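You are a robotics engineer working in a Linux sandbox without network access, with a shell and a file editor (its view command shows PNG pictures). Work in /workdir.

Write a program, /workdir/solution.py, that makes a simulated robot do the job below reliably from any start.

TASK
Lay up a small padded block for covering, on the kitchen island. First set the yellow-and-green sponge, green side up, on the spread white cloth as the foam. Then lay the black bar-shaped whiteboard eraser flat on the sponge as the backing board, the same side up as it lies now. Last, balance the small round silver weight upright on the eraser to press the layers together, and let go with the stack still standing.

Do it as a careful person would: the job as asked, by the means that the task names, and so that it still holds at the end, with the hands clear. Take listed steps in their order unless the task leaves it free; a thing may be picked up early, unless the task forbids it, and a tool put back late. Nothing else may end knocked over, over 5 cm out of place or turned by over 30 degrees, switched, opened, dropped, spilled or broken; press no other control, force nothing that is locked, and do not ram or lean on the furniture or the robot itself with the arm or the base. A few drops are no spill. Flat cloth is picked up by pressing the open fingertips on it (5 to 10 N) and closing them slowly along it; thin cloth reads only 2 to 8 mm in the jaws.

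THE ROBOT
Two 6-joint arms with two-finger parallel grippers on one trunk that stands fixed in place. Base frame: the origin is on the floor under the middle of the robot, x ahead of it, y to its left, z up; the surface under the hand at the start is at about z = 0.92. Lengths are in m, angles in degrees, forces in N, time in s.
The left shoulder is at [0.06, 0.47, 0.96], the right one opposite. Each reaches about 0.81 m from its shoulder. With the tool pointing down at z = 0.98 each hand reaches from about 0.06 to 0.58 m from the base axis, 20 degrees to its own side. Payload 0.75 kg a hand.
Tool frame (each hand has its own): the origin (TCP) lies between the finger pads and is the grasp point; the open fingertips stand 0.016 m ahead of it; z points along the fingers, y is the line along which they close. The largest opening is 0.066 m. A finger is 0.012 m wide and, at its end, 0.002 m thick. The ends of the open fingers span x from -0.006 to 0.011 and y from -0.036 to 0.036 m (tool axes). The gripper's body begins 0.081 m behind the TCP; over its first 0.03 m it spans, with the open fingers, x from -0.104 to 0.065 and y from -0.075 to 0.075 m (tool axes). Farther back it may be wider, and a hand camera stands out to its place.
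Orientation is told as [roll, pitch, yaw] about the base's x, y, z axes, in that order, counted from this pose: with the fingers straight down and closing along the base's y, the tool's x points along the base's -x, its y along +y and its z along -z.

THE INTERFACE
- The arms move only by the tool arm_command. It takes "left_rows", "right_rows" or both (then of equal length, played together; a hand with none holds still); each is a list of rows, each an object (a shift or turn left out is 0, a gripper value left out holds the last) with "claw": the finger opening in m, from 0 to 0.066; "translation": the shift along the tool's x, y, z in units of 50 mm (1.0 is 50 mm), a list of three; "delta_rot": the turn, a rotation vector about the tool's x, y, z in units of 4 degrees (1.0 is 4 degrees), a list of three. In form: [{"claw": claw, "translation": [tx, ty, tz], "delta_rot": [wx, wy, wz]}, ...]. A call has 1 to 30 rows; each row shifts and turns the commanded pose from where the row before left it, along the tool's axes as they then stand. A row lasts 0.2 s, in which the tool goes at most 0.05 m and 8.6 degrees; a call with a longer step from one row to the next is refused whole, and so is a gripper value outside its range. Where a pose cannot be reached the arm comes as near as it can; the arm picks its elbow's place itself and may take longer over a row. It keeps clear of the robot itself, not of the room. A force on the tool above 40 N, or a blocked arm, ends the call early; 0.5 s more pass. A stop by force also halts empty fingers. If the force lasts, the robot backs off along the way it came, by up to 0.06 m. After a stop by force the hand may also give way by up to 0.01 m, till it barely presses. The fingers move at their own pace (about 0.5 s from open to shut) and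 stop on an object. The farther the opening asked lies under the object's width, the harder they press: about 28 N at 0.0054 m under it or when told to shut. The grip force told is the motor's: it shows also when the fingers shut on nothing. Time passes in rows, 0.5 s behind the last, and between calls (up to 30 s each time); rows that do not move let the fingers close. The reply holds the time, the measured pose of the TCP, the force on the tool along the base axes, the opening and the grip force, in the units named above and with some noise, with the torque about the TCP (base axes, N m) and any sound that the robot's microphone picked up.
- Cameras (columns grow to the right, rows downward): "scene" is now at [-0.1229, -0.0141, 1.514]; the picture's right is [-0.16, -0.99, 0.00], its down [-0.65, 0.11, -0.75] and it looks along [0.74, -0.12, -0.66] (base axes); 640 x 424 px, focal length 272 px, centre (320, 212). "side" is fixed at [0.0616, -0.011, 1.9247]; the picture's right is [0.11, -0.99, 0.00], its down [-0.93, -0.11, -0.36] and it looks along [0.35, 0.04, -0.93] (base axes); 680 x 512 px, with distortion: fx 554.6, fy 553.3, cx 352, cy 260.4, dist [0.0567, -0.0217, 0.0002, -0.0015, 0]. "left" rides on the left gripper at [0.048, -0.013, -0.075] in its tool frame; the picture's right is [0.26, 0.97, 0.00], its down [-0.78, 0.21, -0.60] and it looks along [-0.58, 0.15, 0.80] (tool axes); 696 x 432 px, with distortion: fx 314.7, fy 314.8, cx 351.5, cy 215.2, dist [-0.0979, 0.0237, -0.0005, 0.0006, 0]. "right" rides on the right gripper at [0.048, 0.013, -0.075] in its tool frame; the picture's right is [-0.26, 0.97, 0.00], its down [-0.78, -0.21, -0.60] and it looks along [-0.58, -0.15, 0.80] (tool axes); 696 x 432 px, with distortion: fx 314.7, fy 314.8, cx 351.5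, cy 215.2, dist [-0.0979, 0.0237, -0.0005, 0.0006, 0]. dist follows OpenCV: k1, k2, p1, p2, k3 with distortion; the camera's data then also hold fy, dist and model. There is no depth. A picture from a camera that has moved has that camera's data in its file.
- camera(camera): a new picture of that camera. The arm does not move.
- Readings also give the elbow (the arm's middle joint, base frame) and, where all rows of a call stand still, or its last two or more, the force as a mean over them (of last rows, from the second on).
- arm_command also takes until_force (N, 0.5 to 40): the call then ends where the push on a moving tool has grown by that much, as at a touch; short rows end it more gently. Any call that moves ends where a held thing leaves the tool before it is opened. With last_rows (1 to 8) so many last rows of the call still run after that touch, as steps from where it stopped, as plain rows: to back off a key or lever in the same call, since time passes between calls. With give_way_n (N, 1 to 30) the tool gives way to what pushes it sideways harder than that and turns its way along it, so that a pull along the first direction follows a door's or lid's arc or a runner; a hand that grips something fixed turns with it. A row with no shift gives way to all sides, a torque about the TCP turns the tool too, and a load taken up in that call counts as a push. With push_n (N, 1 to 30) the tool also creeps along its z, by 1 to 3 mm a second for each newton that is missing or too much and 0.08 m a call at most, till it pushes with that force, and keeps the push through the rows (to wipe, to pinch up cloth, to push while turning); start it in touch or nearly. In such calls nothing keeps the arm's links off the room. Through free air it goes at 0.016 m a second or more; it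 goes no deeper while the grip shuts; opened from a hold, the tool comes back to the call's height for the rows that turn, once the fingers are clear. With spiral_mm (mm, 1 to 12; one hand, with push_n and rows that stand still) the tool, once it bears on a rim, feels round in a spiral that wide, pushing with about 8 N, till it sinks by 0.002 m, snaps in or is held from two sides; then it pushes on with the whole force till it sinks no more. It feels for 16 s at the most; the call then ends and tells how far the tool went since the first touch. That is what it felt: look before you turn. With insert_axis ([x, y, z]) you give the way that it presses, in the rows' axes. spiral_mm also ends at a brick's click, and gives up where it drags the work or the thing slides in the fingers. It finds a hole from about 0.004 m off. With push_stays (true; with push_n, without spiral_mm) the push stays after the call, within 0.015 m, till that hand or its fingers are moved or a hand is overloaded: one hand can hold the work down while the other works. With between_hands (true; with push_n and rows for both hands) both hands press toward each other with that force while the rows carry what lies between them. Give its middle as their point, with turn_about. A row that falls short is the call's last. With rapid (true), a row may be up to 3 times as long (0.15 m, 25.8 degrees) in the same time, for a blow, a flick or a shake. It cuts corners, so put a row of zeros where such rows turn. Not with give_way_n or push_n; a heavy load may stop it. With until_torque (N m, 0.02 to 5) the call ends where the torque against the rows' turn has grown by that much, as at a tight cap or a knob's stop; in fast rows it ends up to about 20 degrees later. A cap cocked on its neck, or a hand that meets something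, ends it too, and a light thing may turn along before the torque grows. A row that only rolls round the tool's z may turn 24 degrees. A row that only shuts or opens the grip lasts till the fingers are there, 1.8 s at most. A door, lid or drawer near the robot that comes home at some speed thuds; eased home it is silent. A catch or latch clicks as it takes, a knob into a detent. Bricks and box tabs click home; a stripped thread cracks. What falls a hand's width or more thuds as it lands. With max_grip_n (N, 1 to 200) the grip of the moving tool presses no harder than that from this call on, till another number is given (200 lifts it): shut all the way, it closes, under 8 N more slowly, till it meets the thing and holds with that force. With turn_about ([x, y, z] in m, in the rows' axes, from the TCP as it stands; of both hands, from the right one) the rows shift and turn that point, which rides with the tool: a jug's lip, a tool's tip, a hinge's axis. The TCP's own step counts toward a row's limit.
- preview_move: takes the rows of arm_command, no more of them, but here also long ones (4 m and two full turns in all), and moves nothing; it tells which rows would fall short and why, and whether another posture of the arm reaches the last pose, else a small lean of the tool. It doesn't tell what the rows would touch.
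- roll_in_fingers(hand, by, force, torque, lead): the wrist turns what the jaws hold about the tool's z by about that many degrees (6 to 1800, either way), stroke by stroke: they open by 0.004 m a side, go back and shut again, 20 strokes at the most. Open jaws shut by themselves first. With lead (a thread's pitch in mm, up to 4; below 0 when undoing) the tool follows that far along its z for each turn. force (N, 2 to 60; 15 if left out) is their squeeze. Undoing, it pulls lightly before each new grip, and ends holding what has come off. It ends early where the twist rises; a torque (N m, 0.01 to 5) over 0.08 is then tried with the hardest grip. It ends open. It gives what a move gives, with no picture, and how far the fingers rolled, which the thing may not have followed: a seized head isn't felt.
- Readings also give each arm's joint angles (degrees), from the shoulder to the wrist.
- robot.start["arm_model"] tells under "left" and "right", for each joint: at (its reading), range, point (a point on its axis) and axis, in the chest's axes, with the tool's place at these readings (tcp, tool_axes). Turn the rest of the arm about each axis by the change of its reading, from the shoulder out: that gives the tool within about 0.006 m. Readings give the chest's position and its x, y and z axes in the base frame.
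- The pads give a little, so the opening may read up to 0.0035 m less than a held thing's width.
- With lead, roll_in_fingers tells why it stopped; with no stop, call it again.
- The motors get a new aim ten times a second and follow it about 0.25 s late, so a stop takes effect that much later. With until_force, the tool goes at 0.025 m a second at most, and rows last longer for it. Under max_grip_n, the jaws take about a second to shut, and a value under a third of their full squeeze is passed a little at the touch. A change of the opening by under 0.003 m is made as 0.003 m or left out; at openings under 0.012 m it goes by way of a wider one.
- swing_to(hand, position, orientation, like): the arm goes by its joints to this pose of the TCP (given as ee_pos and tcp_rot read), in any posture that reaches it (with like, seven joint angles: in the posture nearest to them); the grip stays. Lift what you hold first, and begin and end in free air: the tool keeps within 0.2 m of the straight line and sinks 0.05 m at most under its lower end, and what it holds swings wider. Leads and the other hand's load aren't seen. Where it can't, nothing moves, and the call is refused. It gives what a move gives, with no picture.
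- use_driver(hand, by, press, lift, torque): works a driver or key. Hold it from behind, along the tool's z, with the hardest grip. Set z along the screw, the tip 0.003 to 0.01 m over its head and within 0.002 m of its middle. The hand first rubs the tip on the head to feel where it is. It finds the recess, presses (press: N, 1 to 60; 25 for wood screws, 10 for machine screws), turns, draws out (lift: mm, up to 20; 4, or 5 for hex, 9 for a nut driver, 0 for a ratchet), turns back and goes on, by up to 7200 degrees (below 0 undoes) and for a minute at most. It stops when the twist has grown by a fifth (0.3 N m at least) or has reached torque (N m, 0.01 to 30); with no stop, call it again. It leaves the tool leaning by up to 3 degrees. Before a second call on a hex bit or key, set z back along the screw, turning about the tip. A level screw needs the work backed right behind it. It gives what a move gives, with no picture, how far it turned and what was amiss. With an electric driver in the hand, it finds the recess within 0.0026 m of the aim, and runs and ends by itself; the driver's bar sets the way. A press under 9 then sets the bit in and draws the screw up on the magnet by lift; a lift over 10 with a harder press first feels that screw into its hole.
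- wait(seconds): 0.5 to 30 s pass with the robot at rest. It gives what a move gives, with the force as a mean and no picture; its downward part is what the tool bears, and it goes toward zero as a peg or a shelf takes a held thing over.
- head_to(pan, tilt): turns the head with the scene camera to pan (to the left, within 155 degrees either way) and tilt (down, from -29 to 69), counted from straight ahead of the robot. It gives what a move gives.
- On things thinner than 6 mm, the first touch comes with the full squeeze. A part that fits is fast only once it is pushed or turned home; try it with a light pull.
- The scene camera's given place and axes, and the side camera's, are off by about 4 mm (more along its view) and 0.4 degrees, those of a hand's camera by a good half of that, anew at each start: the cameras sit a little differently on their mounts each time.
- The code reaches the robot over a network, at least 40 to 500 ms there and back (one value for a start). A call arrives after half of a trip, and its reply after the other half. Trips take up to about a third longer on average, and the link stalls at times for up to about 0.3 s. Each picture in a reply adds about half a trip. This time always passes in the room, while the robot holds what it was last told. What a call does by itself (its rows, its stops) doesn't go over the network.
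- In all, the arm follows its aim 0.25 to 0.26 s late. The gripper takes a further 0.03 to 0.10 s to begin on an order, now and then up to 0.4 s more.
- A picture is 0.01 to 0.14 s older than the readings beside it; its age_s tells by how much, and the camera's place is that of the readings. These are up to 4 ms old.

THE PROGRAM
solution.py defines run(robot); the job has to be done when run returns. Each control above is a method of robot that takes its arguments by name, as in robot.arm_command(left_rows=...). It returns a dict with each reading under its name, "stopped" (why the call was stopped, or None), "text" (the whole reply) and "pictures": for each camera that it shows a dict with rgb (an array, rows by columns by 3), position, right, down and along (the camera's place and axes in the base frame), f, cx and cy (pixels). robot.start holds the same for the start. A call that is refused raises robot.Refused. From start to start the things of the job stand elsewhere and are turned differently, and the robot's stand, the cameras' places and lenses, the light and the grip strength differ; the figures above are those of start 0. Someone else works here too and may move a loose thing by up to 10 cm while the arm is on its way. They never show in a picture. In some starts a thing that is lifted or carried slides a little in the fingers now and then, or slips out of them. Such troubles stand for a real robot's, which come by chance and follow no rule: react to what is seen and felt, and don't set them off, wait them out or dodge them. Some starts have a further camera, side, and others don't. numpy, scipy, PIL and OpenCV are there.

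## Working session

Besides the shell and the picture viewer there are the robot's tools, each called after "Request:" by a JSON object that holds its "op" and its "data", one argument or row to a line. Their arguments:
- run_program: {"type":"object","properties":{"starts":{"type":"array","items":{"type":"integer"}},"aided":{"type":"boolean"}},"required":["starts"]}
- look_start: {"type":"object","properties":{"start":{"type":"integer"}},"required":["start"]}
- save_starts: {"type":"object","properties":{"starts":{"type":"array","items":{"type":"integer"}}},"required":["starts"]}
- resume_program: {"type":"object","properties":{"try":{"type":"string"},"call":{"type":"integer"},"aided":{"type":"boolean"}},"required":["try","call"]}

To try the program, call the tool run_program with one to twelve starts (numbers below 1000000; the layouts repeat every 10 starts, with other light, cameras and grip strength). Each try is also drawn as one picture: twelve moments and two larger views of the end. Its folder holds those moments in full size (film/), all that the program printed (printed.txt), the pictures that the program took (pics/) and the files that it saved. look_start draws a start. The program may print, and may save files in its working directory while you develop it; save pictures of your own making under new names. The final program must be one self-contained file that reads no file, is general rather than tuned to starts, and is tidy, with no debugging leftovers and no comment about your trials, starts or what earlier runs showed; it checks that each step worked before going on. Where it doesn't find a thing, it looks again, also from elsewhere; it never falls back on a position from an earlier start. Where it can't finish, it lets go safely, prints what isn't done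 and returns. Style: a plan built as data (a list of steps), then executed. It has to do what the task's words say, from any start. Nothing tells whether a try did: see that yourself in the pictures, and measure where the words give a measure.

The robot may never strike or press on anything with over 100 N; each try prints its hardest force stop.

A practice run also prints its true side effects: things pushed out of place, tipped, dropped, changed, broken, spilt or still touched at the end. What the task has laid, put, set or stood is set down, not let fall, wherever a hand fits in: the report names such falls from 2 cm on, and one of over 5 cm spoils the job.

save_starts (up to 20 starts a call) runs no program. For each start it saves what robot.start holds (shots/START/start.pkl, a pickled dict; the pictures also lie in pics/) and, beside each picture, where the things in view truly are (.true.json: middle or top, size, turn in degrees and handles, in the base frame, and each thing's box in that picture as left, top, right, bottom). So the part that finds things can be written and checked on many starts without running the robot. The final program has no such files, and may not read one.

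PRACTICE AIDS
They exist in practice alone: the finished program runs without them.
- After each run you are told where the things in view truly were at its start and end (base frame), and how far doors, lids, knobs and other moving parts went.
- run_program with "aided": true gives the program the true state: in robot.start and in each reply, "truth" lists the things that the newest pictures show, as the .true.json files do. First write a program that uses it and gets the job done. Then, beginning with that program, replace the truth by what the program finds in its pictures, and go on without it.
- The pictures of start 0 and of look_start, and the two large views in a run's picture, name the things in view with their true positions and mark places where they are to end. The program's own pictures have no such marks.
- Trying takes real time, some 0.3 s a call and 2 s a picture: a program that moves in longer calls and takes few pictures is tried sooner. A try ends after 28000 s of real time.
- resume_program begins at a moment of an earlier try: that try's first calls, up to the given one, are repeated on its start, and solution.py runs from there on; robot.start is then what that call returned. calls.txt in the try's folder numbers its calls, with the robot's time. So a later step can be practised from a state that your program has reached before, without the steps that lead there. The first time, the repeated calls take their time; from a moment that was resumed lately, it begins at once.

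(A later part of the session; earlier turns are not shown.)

Request:
{"op": "run_program", "data": {
  "starts": [0,1,5],
  "aided": true
}}

```text
start 0: the program ran to its end; ended at 81 s after 65 calls; force stops 0; side effects: none; picture: runs/003_start0/film.png
truly, at the start (base frame, m): sponge middle [0.491, -0.319, 0.936]; dish cloth middle [0.523, -0.132, 0.923], its own corners [[0.41, -0.043, 0.924], [0.431, -0.239, 0.923], [0.629, -0.218, 0.923], [0.607, -0.022, 0.923]], 100% lying open; whiteboard eraser middle [0.37, -0.307, 0.933], turned -72.0 degrees; napkin weight middle [0.588, 0.063, 0.933], turned -139.0 degrees; squeezed lime wedge middle [0.537, -0.57, 0.952], turned -90.0 degrees; squeezed lime wedge middle [0.567, -0.63, 0.952], turned -40.0 degrees; butcher block board middle [0.497, -0.695, 0.932], turned -90.0 degrees; squeezed lime wedge middle [0.537, -0.69, 0.952], turned 10.0 degrees
truly, at the end (base frame, m): sponge middle [0.491, -0.319, 0.936]; dish cloth middle [0.523, -0.132, 0.923], its own corners [[0.41, -0.043, 0.924], [0.431, -0.239, 0.923], [0.629, -0.218, 0.923], [0.607, -0.022, 0.923]], 100% lying open; whiteboard eraser middle [0.37, -0.307, 0.933], turned -72.0 degrees; napkin weight middle [0.588, 0.063, 0.933], turned -139.0 degrees; butcher block board middle [0.497, -0.695, 0.932], turned -90.0 degrees; squeezed lime wedge middle [0.537, -0.57, 0.952], turned -90.0 degrees; squeezed lime wedge middle [0.537, -0.69, 0.952], turned 10.0 degrees; squeezed lime wedge middle [0.567, -0.63, 0.952], turned -40.0 degrees
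0. ] [38.8, 32.6, 0.0, 49.1, 0.0, 74.5, -160.0] [-0.8 -0.7 -8.8] [-0.8  1.  -0.1] [-19.0, -15.7, -9.3] None
right [ 38.8  31.1   0.   56.    0.   67.9 -90. ] [38.8, 32.5, 0.0, 56.5, -0.1, 67.6, -90.4] [  0.5  -0.1 -16.9] [-1.2  1.1  0.3] [14.1, 11.4, 6.7] None
right [  40.6   35.7    0.    48.8    0.    57.5 -160. ] [40.5, 36.2, 0.0, 49.3, 0.0, 58.2, -159.8] [ -1.1  -2.7 -10.8] [-1.1  1.4 -0.2] [-20.5, -17.9, -7.6] None
right [57.3 30.   0.  52.3  0.  97.7  0. ] [57.1, 32.7, 0.0, 52.2, -0.1, 97.4, -0.3] [  3.1   2.5 -22.8] [-2.   1.2  0.1] [15.3, 24.1, 4.7] None
right [57.3 30.   0.  52.2  0.  97.7  0. ] [57.2, 32.7, 0.0, 52.3, -0.2, 97.5, -0.2] [  2.7   2.2 -22.5] [-2.   1.1  0.1] [13.4, 20.8, 3.6] None
left [-41.4  19.3   0.   63.7   0.   97.    0. ] [41.2, 19.4, 0.0, 64.6, 0.0, 97.1, -0.2] [-0.7  3.3 -5.2] [0.7 0.8 0.1] [-12.1, 12.0, -6.4] None
left [-41.7  30.7   0.   45.3   0.  104.   -0. ] [41.5, 30.8, 0.0, 46.3, 0.0, 103.7, 0.0] [ 0.5  2.2 -5.4] [0.5 0.5 0.2] [-19.2, 17.7, -10.9] None
left [-41.7  28.8   0.   56.3   0.   95.   -0. ] [41.5, 30.4, 0.0, 56.0, 0.0, 95.2, 0.0] [  2.2   0.4 -12.5] [1.1 1.2 0.3] [12.8, -10.8, 6.0] None
left [-41.7  28.8   0.   56.3   0.   95.   60. ] [41.6, 30.4, 0.0, 56.6, 0.0, 94.7, -59.6] [  1.2   0.  -15.6] [1.1 1.3 0.5] [15.3, -12.9, 5.9] None
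left [-41.7  28.8   0.   56.3   0.   95.  150. ] [41.7, 30.4, 0.0, 56.7, 0.0, 94.6, -149.8] [  1.1  -0.3 -15.5] [1.2 1.3 0.3] [13.2, -12.8, 6.8] None
left [-41.7  28.8   0.   56.3   0.   95.  -80. ] [41.7, 30.3, 0.0, 56.7, 0.0, 94.8, 79.9] [  0.3   0.  -15.2] [ 1.2  1.3 -0.1] [-0.1, 0.1, -2.0] None
left [-38.8  32.    0.   48.7  -0.   74.3   0. ] [38.9, 32.6, 0.0, 48.9, -0.1, 75.1, 0.2] [-2.4  0.7 -9.1] [1.  1.2 0.1] [-14.5, 10.4, -4.6] None
left [-38.8  32.    0.   48.7  -0.   74.3 160. ] [38.9, 32.7, 0.0, 48.8, 0.1, 74.6, -159.9] [-1.1 -0.2 -8.3] [0.7 1.  0.1] [-7.8, 5.7, -1.3] None
left [-38.8  31.1   0.   56.   -0.   67.9  90. ] [38.8, 32.4, 0.0, 55.6, -0.2, 68.4, -90.3] [  0.3  -0.4 -11.3] [ 1.1  0.9 -0.3] [8.6, -7.8, 5.8] None
left [-40.6  35.7   0.   48.8  -0.   57.5 160. ] [40.6, 36.2, 0.0, 49.4, -0.3, 58.0, -159.4] [ -1.2   2.4 -10.6] [0.9 1.3 0.6] [-20.1, 17.6, -5.7] None
left [-57.3  30.    0.   52.3   0.   97.7  -0. ] [57.1, 32.9, 0.0, 52.1, 0.0, 97.6, -0.5] [  3.3  -1.9 -23.4] [ 2.1  1.3 -0.2] [16.6, -23.7, 5.0] None
left [-57.3  30.    0.   52.2  -0.   97.7  -0. ] [57.1, 32.8, 0.0, 52.3, 0.0, 97.6, -0.4] [  2.8  -1.5 -23.7] [ 2.2  1.4 -0.2] [14.7, -21.0, 4.2] None

start 1: the program ran to its end; ended at 73 s after 65 calls; force stops 0; side effects: none; picture: runs/003_start1/film.png
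truly, at the start (base frame, m): sponge middle [0.493, -0.069, 0.936]; dish cloth middle [0.573, 0.168, 0.923], its own corners [[0.46, 0.257, 0.924], [0.481, 0.061, 0.923], [0.679, 0.082, 0.923], [0.657, 0.278, 0.923]], 100% lying open; whiteboard eraser middle [0.366, 0.072, 0.933], turned -163.0 degrees; napkin weight middle [0.412, 0.244, 0.933], turned 11.0 degrees; squeezed lime wedge middle [0.477, -0.27, 0.952], turned -90.0 degrees; squeezed lime wedge middle [0.507, -0.33, 0.952], turned -40.0 degrees; butcher block board middle [0.437, -0.395, 0.932], turned -90.0 degrees; squeezed lime wedge middle [0.477, -0.39, 0.952], turned 10.0 degrees
truly, at the end (base frame, m): sponge middle [0.493, -0.069, 0.936]; dish cloth middle [0.573, 0.168, 0.923], its own corners [[0.46, 0.257, 0.924], [0.481, 0.061, 0.923], [0.679, 0.082, 0.923], [0.657, 0.278, 0.923]], 100% lying open; whiteboard eraser middle [0.366, 0.072, 0.933], turned -163.0 degrees; napkin weight middle [0.412, 0.244, 0.933], turned 11.0 degrees; butcher block board middle [0.437, -0.395, 0.932], turned -90.0 degrees; squeezed lime wedge middle [0.477, -0.39, 0.952], turned 10.0 degrees; squeezed lime wedge middle [0.507, -0.33, 0.952], turned -40.0 degrees
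. ] [38.7, 32.8, 0.0, 48.9, -0.1, 74.3, -159.6] [ 0.5 -0.5 -9.2] [-0.5  0.9 -0.4] [-6.5, -5.8, -1.7] None
right [ 38.8  31.1   0.   56.    0.   67.9 -90. ] [38.7, 32.8, 0.0, 55.7, 0.0, 68.3, -90.6] [  1.    0.  -15.2] [-1.3  1.3  0.5] [13.7, 10.7, 6.9] None
right [  40.6   35.7    0.    48.8    0.    57.5 -160. ] [40.4, 36.2, 0.0, 49.6, -0.1, 57.9, -159.9] [ -0.9  -3.4 -12. ] [-1.1  1.3 -0.3] [-21.1, -16.6, -8.3] None
right [57.3 30.   0.  52.3  0.  97.7  0. ] [57.1, 32.6, 0.0, 52.4, -0.1, 97.3, -0.4] [  3.1   2.3 -22.5] [-1.9  1.2  0.2] [12.9, 18.9, 3.6] None
right [57.3 30.   0.  52.2  0.  97.7  0. ] [57.2, 32.5, 0.0, 52.4, -0.1, 97.7, -0.1] [  2.2   1.2 -22. ] [-2.2  1.3 -0.1] [8.0, 12.1, 0.0] None
left [-41.4  19.3   0.   63.7   0.   97.    0. ] [41.4, 19.5, 0.0, 64.6, 0.0, 97.2, -0.1] [-1.7  2.3 -5.5] [0.8 0.9 0. ] [-13.2, 12.3, -7.3] None
left [-41.7  30.7   0.   45.3   0.  104.   -0. ] [41.6, 30.9, 0.0, 46.3, 0.0, 103.7, -0.1] [ 0.1  1.6 -6.9] [0.6 0.7 0.1] [-17.2, 16.1, -12.2] None
left [-41.7  28.8   0.   56.3   0.   95.   -0. ] [41.6, 31.3, 0.0, 55.8, -0.1, 95.5, -0.1] [  1.9  -0.3 -18.9] [1.7 1.8 0. ] [17.9, -14.9, 6.5] None
left [-41.7  28.8   0.   56.3   0.   95.   60. ] [41.6, 31.2, 0.0, 56.7, -0.1, 94.9, -59.7] [  1.4   0.1 -23.1] [1.9 2.1 0.5] [20.2, -17.6, 5.6] None
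left [-41.7  28.8   0.   56.3   0.   95.  150. ] [41.7, 31.2, 0.0, 56.6, 0.0, 94.9, -149.6] [  1.1  -0.2 -22.2] [1.7 2.  0.5] [4.9, -4.0, -2.5] None
left [-41.7  28.8   0.   56.3   0.   95.  -80. ] [41.7, 31.1, 0.0, 56.6, 0.1, 94.8, 79.4] [  1.2  -0.6 -21.2] [ 1.6  1.9 -0.5] [3.7, -3.2, -3.5] None
left [-38.8  32.    0.   48.7  -0.   74.3   0. ] [38.9, 32.6, 0.0, 49.0, 0.1, 75.1, 0.2] [-3.   0.5 -9.4] [0.9 1.4 0.1] [-18.3, 13.8, -6.1] None
left [-38.8  32.    0.   48.7  -0.   74.3 160. ] [38.9, 32.7, 0.0, 48.9, -0.1, 74.4, -159.8] [-0.4 -0.4 -8.5] [0.6 0.9 0.2] [-2.3, 3.0, 1.8] None
left [-38.8  31.1   0.   56.   -0.   67.9  90. ] [38.9, 32.9, 0.0, 56.1, -0.1, 68.1, -90.2] [  0.   -0.6 -19.2] [ 1.5  1.5 -0.3] [15.5, -12.0, 5.8] None
left [-40.6  35.7   0.   48.8  -0.   57.5 160. ] [40.4, 36.2, 0.0, 49.3, 0.0, 58.1, -160.0] [ -0.4   3.5 -10.8] [1.  1.3 0.2] [-18.2, 16.3, -6.3] None
left [-57.3  30.    0.   52.3   0.   97.7  -0. ] [57.1, 32.6, 0.0, 52.4, 0.0, 97.2, -0.4] [  3.3  -2.6 -22.8] [ 1.8  1.1 -0.2] [14.0, -20.6, 4.0] None
left [-57.3  30.    0.   52.2  -0.   97.7  -0. ] [57.1, 32.6, 0.0, 52.5, 0.0, 97.2, -0.4] [  2.9  -2.6 -22.7] [ 1.8  1.2 -0.2] [13.2, -19.1, 2.2] None

start 5: the program ran to its end; ended at 62 s after 65 calls; force stops 0; side effects: none; picture: runs/003_start5/film.png
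truly, at the start (base frame, m): sponge middle [0.486, -0.102, 0.936]; dish cloth middle [0.523, 0.118, 0.923], its own corners [[0.41, 0.207, 0.924], [0.431, 0.011, 0.923], [0.629, 0.032, 0.923], [0.607, 0.228, 0.923]], 100% lying open; whiteboard eraser middle [0.334, -0.087, 0.933], turned -107.0 degrees; napkin weight middle [0.373, 0.166, 0.933], turned -56.0 degrees; butcher block board middle [0.402, -0.445, 0.932], turned -90.0 degrees; squeezed lime wedge middle [0.442, -0.44, 0.952], turned 10.0 degrees; squeezed lime wedge middle [0.472, -0.38, 0.952], turned -40.0 degrees; squeezed lime wedge middle [0.442, -0.32, 0.952], turned -90.0 degrees
truly, at the end (base frame, m): sponge middle [0.486, -0.102, 0.936]; dish cloth middle [0.523, 0.118, 0.923], its own corners [[0.41, 0.207, 0.924], [0.431, 0.011, 0.923], [0.629, 0.032, 0.923], [0.607, 0.228, 0.923]], 100% lying open; whiteboard eraser middle [0.334, -0.087, 0.933], turned -107.0 degrees; napkin weight middle [0.373, 0.166, 0.933], turned -56.0 degrees; butcher block board middle [0.402, -0.445, 0.932], turned -90.0 degrees; squeezed lime wedge middle [0.442, -0.44, 0.952], turned 10.0 degrees; squeezed lime wedge middle [0.472, -0.38, 0.952], turned -40.0 degrees; squeezed lime wedge middle [0.442, -0.32, 0.952], turned -90.0 degrees
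truly, parts that move: island top drawer slides from 0 (shut) to 450 (open) mm: 0 at the start, 0 to 0 on the way, 0 at the end
3 -160. ] [38.8, 32.7, 0.0, 49.0, 0.1, 74.2, -160.1] [ 0.2  0.1 -9.2] [-0.5  0.9  0.1] [-6.5, -5.1, -2.2] None
right [ 38.8  31.1   0.   56.    0.   67.9 -90. ] [38.8, 32.8, 0.0, 55.6, 0.0, 68.3, -90.2] [  1.    0.6 -15.9] [-1.1  1.4  0.1] [9.6, 6.8, 3.8] None
right [  40.6   35.7    0.    48.8    0.    57.5 -160. ] [40.5, 36.1, 0.0, 49.8, 0.1, 57.6, -159.8] [ -1.3  -2.3 -11.3] [-0.8  1.3 -0.3] [-17.0, -15.0, -5.6] None
right [57.3 30.   0.  52.3  0.  97.7  0. ] [57.2, 32.9, 0.0, 52.0, 0.0, 97.7, -0.3] [  2.7   2.2 -24. ] [-2.2  1.4  0.1] [12.3, 16.5, 2.5] None
right [57.3 30.   0.  52.2  0.  97.7  0. ] [57.2, 32.9, 0.0, 52.1, 0.0, 97.7, -0.3] [  2.5   2.1 -23.5] [-2.2  1.4  0.1] [12.9, 18.1, 2.4] None
left [-41.4  19.3   0.   63.7   0.   97.    0. ] [41.3, 19.6, 0.0, 64.3, -0.1, 97.5, -0.1] [-1.7  2.7 -5.1] [0.9 0.9 0. ] [-12.8, 12.3, -5.7] None
left [-41.7  30.7   0.   45.3   0.  104.   -0. ] [41.6, 30.9, 0.0, 46.3, -0.1, 103.7, 0.1] [ 0.1  1.7 -6.6] [0.6 0.5 0.3] [-17.6, 17.1, -11.8] None
left [-41.7  28.8   0.   56.3   0.   95.   -0. ] [41.6, 30.8, 0.0, 55.8, -0.1, 95.5, 0.1] [  1.9   0.  -15.1] [1.5 1.5 0.2] [15.2, -12.0, 6.2] None
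left [-41.7  28.8   0.   56.3   0.   95.   60. ] [41.7, 30.8, 0.0, 56.4, -0.2, 95.0, -59.6] [  1.2  -0.3 -17.6] [1.5 1.5 0.5] [3.7, -3.2, -1.6] None
left [-41.7  28.8   0.   56.3   0.   95.  150. ] [41.7, 30.7, 0.0, 56.6, -0.1, 94.8, -149.8] [  1.2  -0.6 -18.1] [1.4 1.5 0.2] [8.8, -7.3, 1.5] None
left [-41.7  28.8   0.   56.3   0.   95.  -80. ] [41.7, 30.7, 0.0, 56.5, 0.2, 95.0, 79.6] [ -0.3  -0.7 -17.4] [ 1.3  1.8 -0.4] [3.6, -2.0, -1.7] None
left [-38.8  32.    0.   48.7  -0.   74.3   0. ] [38.9, 32.6, 0.0, 49.0, 0.1, 75.1, 0.1] [-3.2  0.6 -9.2] [1.  1.4 0.1] [-18.1, 14.8, -6.1] None
left [-38.8  32.    0.   48.7  -0.   74.3 160. ] [38.9, 32.7, 0.0, 48.9, -0.1, 74.4, -159.6] [-0.6 -0.6 -8.8] [0.5 1.  0.3] [-1.6, 0.2, 1.9] None
left [-38.8  31.1   0.   56.   -0.   67.9  90. ] [38.9, 32.6, 0.0, 56.3, 0.0, 67.9, -90.4] [ -0.6  -0.8 -16.9] [ 1.2  1.3 -0.5] [12.4, -11.1, 4.8] None
left [-40.6  35.7   0.   48.8  -0.   57.5 160. ] [40.5, 36.2, 0.0, 49.3, -0.2, 58.1, -159.8] [ -0.8   3.1 -10.6] [1.1 1.3 0.4] [-16.6, 13.3, -4.3] None
left [-57.3  30.    0.   52.3   0.   97.7  -0. ] [57.2, 32.6, 0.0, 52.4, -0.1, 97.5, -0.5] [  2.6  -1.7 -22.9] [ 2.1  1.2 -0.3] [7.8, -9.9, -2.0] None
left [-57.3  30.    0.   52.2  -0.   97.7  -0. ] [57.2, 32.6, 0.0, 52.3, -0.1, 97.9, -0.4] [  1.8  -0.6 -22.6] [ 2.4  1.4 -0.2] [0.3, -0.6, -6.1] None
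```

```bash
cd /workdir; python3 - <<'E'
import pickle, numpy as np
from PIL import Image
log=pickle.load(open('runs/003_start0/log.pkl','rb'))
ims=[e[2]['pictures']['right']['rgb'] for e in log if e[0]=='right'][2:11]
W=Image.new('RGB',(696*3,432*3))
for i,a in enumerate(ims): W.paste(Image.fromarray(a),((i%3)*696,(i//3)*432))
W.resize((1740,1080)).save('pics/m0.png')
print(log[2][2]['text'][:600]); print(log[2][2].keys())
E
ls runs/003_start0/film
```

```text
taken
dict_keys(['stopped', 'text', 'taken', 'truth', 'pictures'])
00_0s.png
01_5s.png
02_17s.png
03_24s.png
04_29s.png
05_35s.png
06_40s.png
07_52s.png
08_62s.png
09_67s.png
10_73s.png
11_81s.png
```

View /workdir/pics/m0.png

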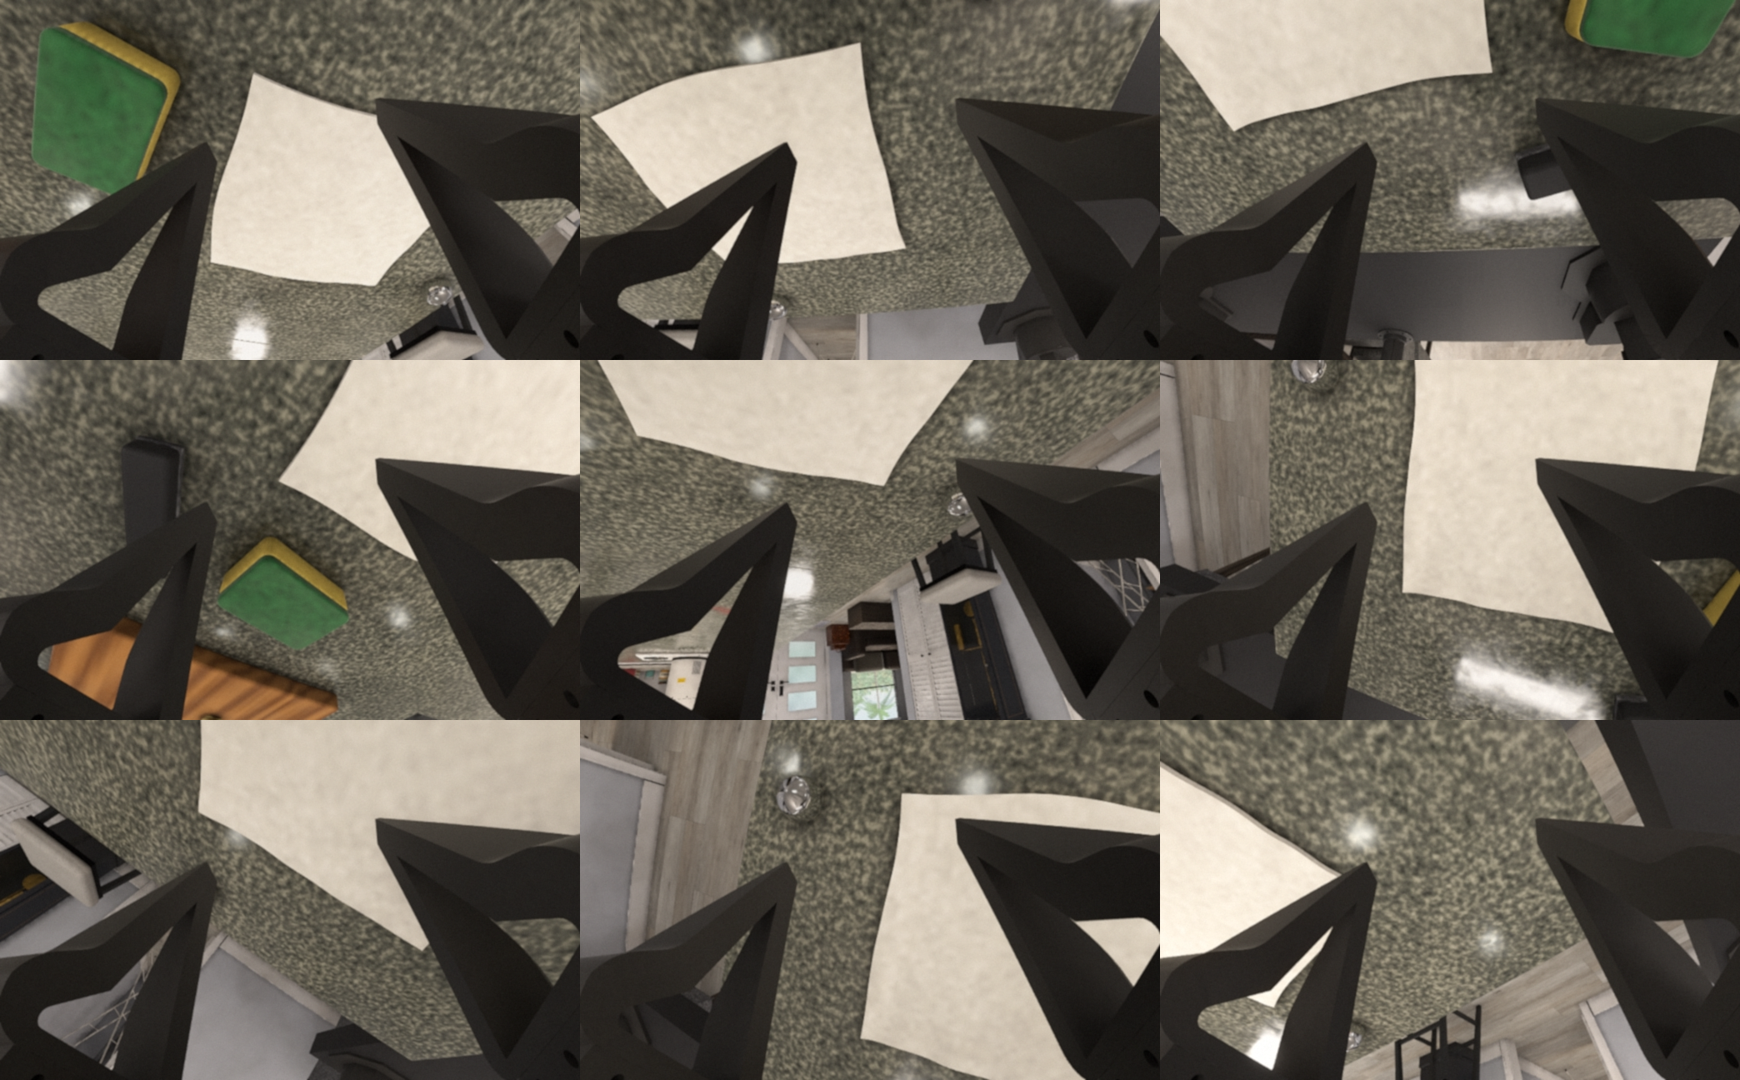

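View /workdir/runs/003_start0/film.png

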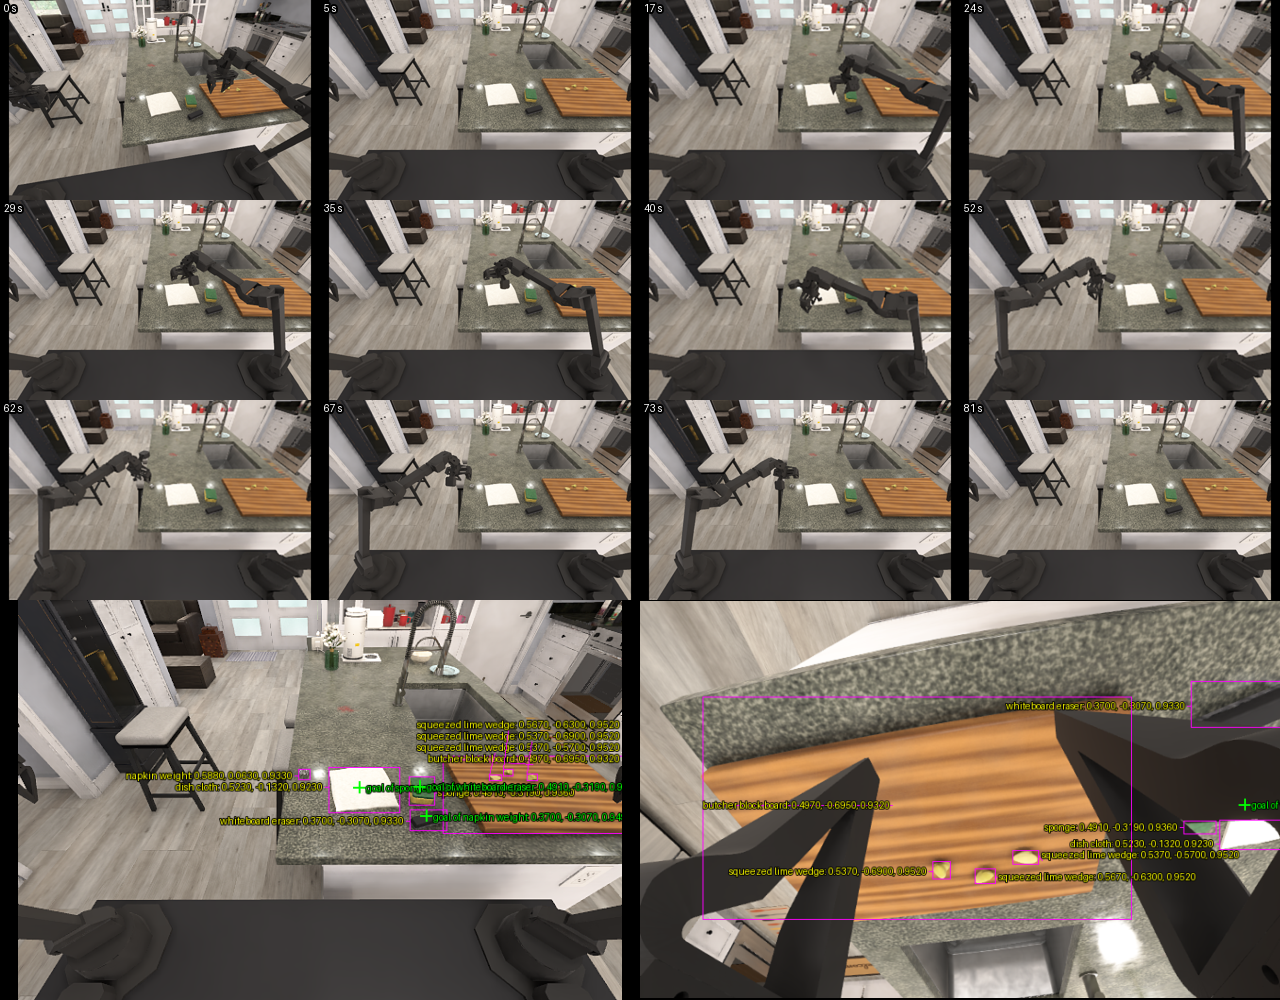

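```bash
cd /workdir; cat > dev/vis.py <<'E'
import numpy as np, cv2, pickle
from scipy.spatial.transform import Rotation as Rot
from scipy.optimize import least_squares
TOP=0.92
class Cam:
    def __init__(s,pic):
        s.rgb=pic['rgb']; s.p=np.array(pic['position'],float)
        s.R=Rot.from_matrix(np.array([pic['right'],pic['down'],pic['along']]).T).as_matrix()
        s.f=np.array([pic['f'],pic.get('fy',pic['f'])]); s.c=np.array([pic['cx'],pic['cy']])-0.5
        s.dist=np.array(pic.get('dist',np.zeros(5)),float)
    def project(s,P):
        q=(P-s.p)@s.R; z=np.maximum(q[...,2],1e-4)
        x,y=q[...,0]/z,q[...,1]/z
        r2=np.minimum(x*x+y*y,3.0); k1,k2,p1,p2,k3=s.dist
        g=1+r2*(k1+r2*(k2+r2*k3))
        return np.stack([x*g+2*p1*x*y+p2*(r2+2*x*x),y*g+p1*(r2+2*y*y)+2*p2*x*y],-1)*s.f+s.c
def grid(x0,x1,y0,y1,res,z=TOP):
    X,Y=np.meshgrid(np.arange(x0,x1,res),np.arange(y0,y1,res),indexing='ij')
    return np.stack([X,Y,np.full_like(X,z)],-1)
def ortho(cam,G,img=None,interp=cv2.INTER_CUBIC):
    uv=cam.project(G).astype(np.float32)
    return cv2.remap(cam.rgb if img is None else img,uv[...,0],uv[...,1],interp)
E
python3 - <<'E'
import sys; sys.path.insert(0,'/workdir/dev')
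from vis import *
from PIL import Image
rows=[]
for s in [0,5]:
    log=pickle.load(open(f'/workdir/runs/003_start{s}/log.pkl','rb'))
    G=grid(0.25,0.7,-0.4,0.15,0.001)
    cams=[Cam(log[0][2]['pictures']['scene']),Cam(log[1][2]['pictures']['side']),Cam(log[2][2]['pictures']['right'])]
    rows.append(np.hstack([ortho(c,G)[::-1,::-1] for c in cams]))
Image.fromarray(np.vstack(rows)).save('/workdir/pics/m0.png')
E
```

```text
(no output)
```

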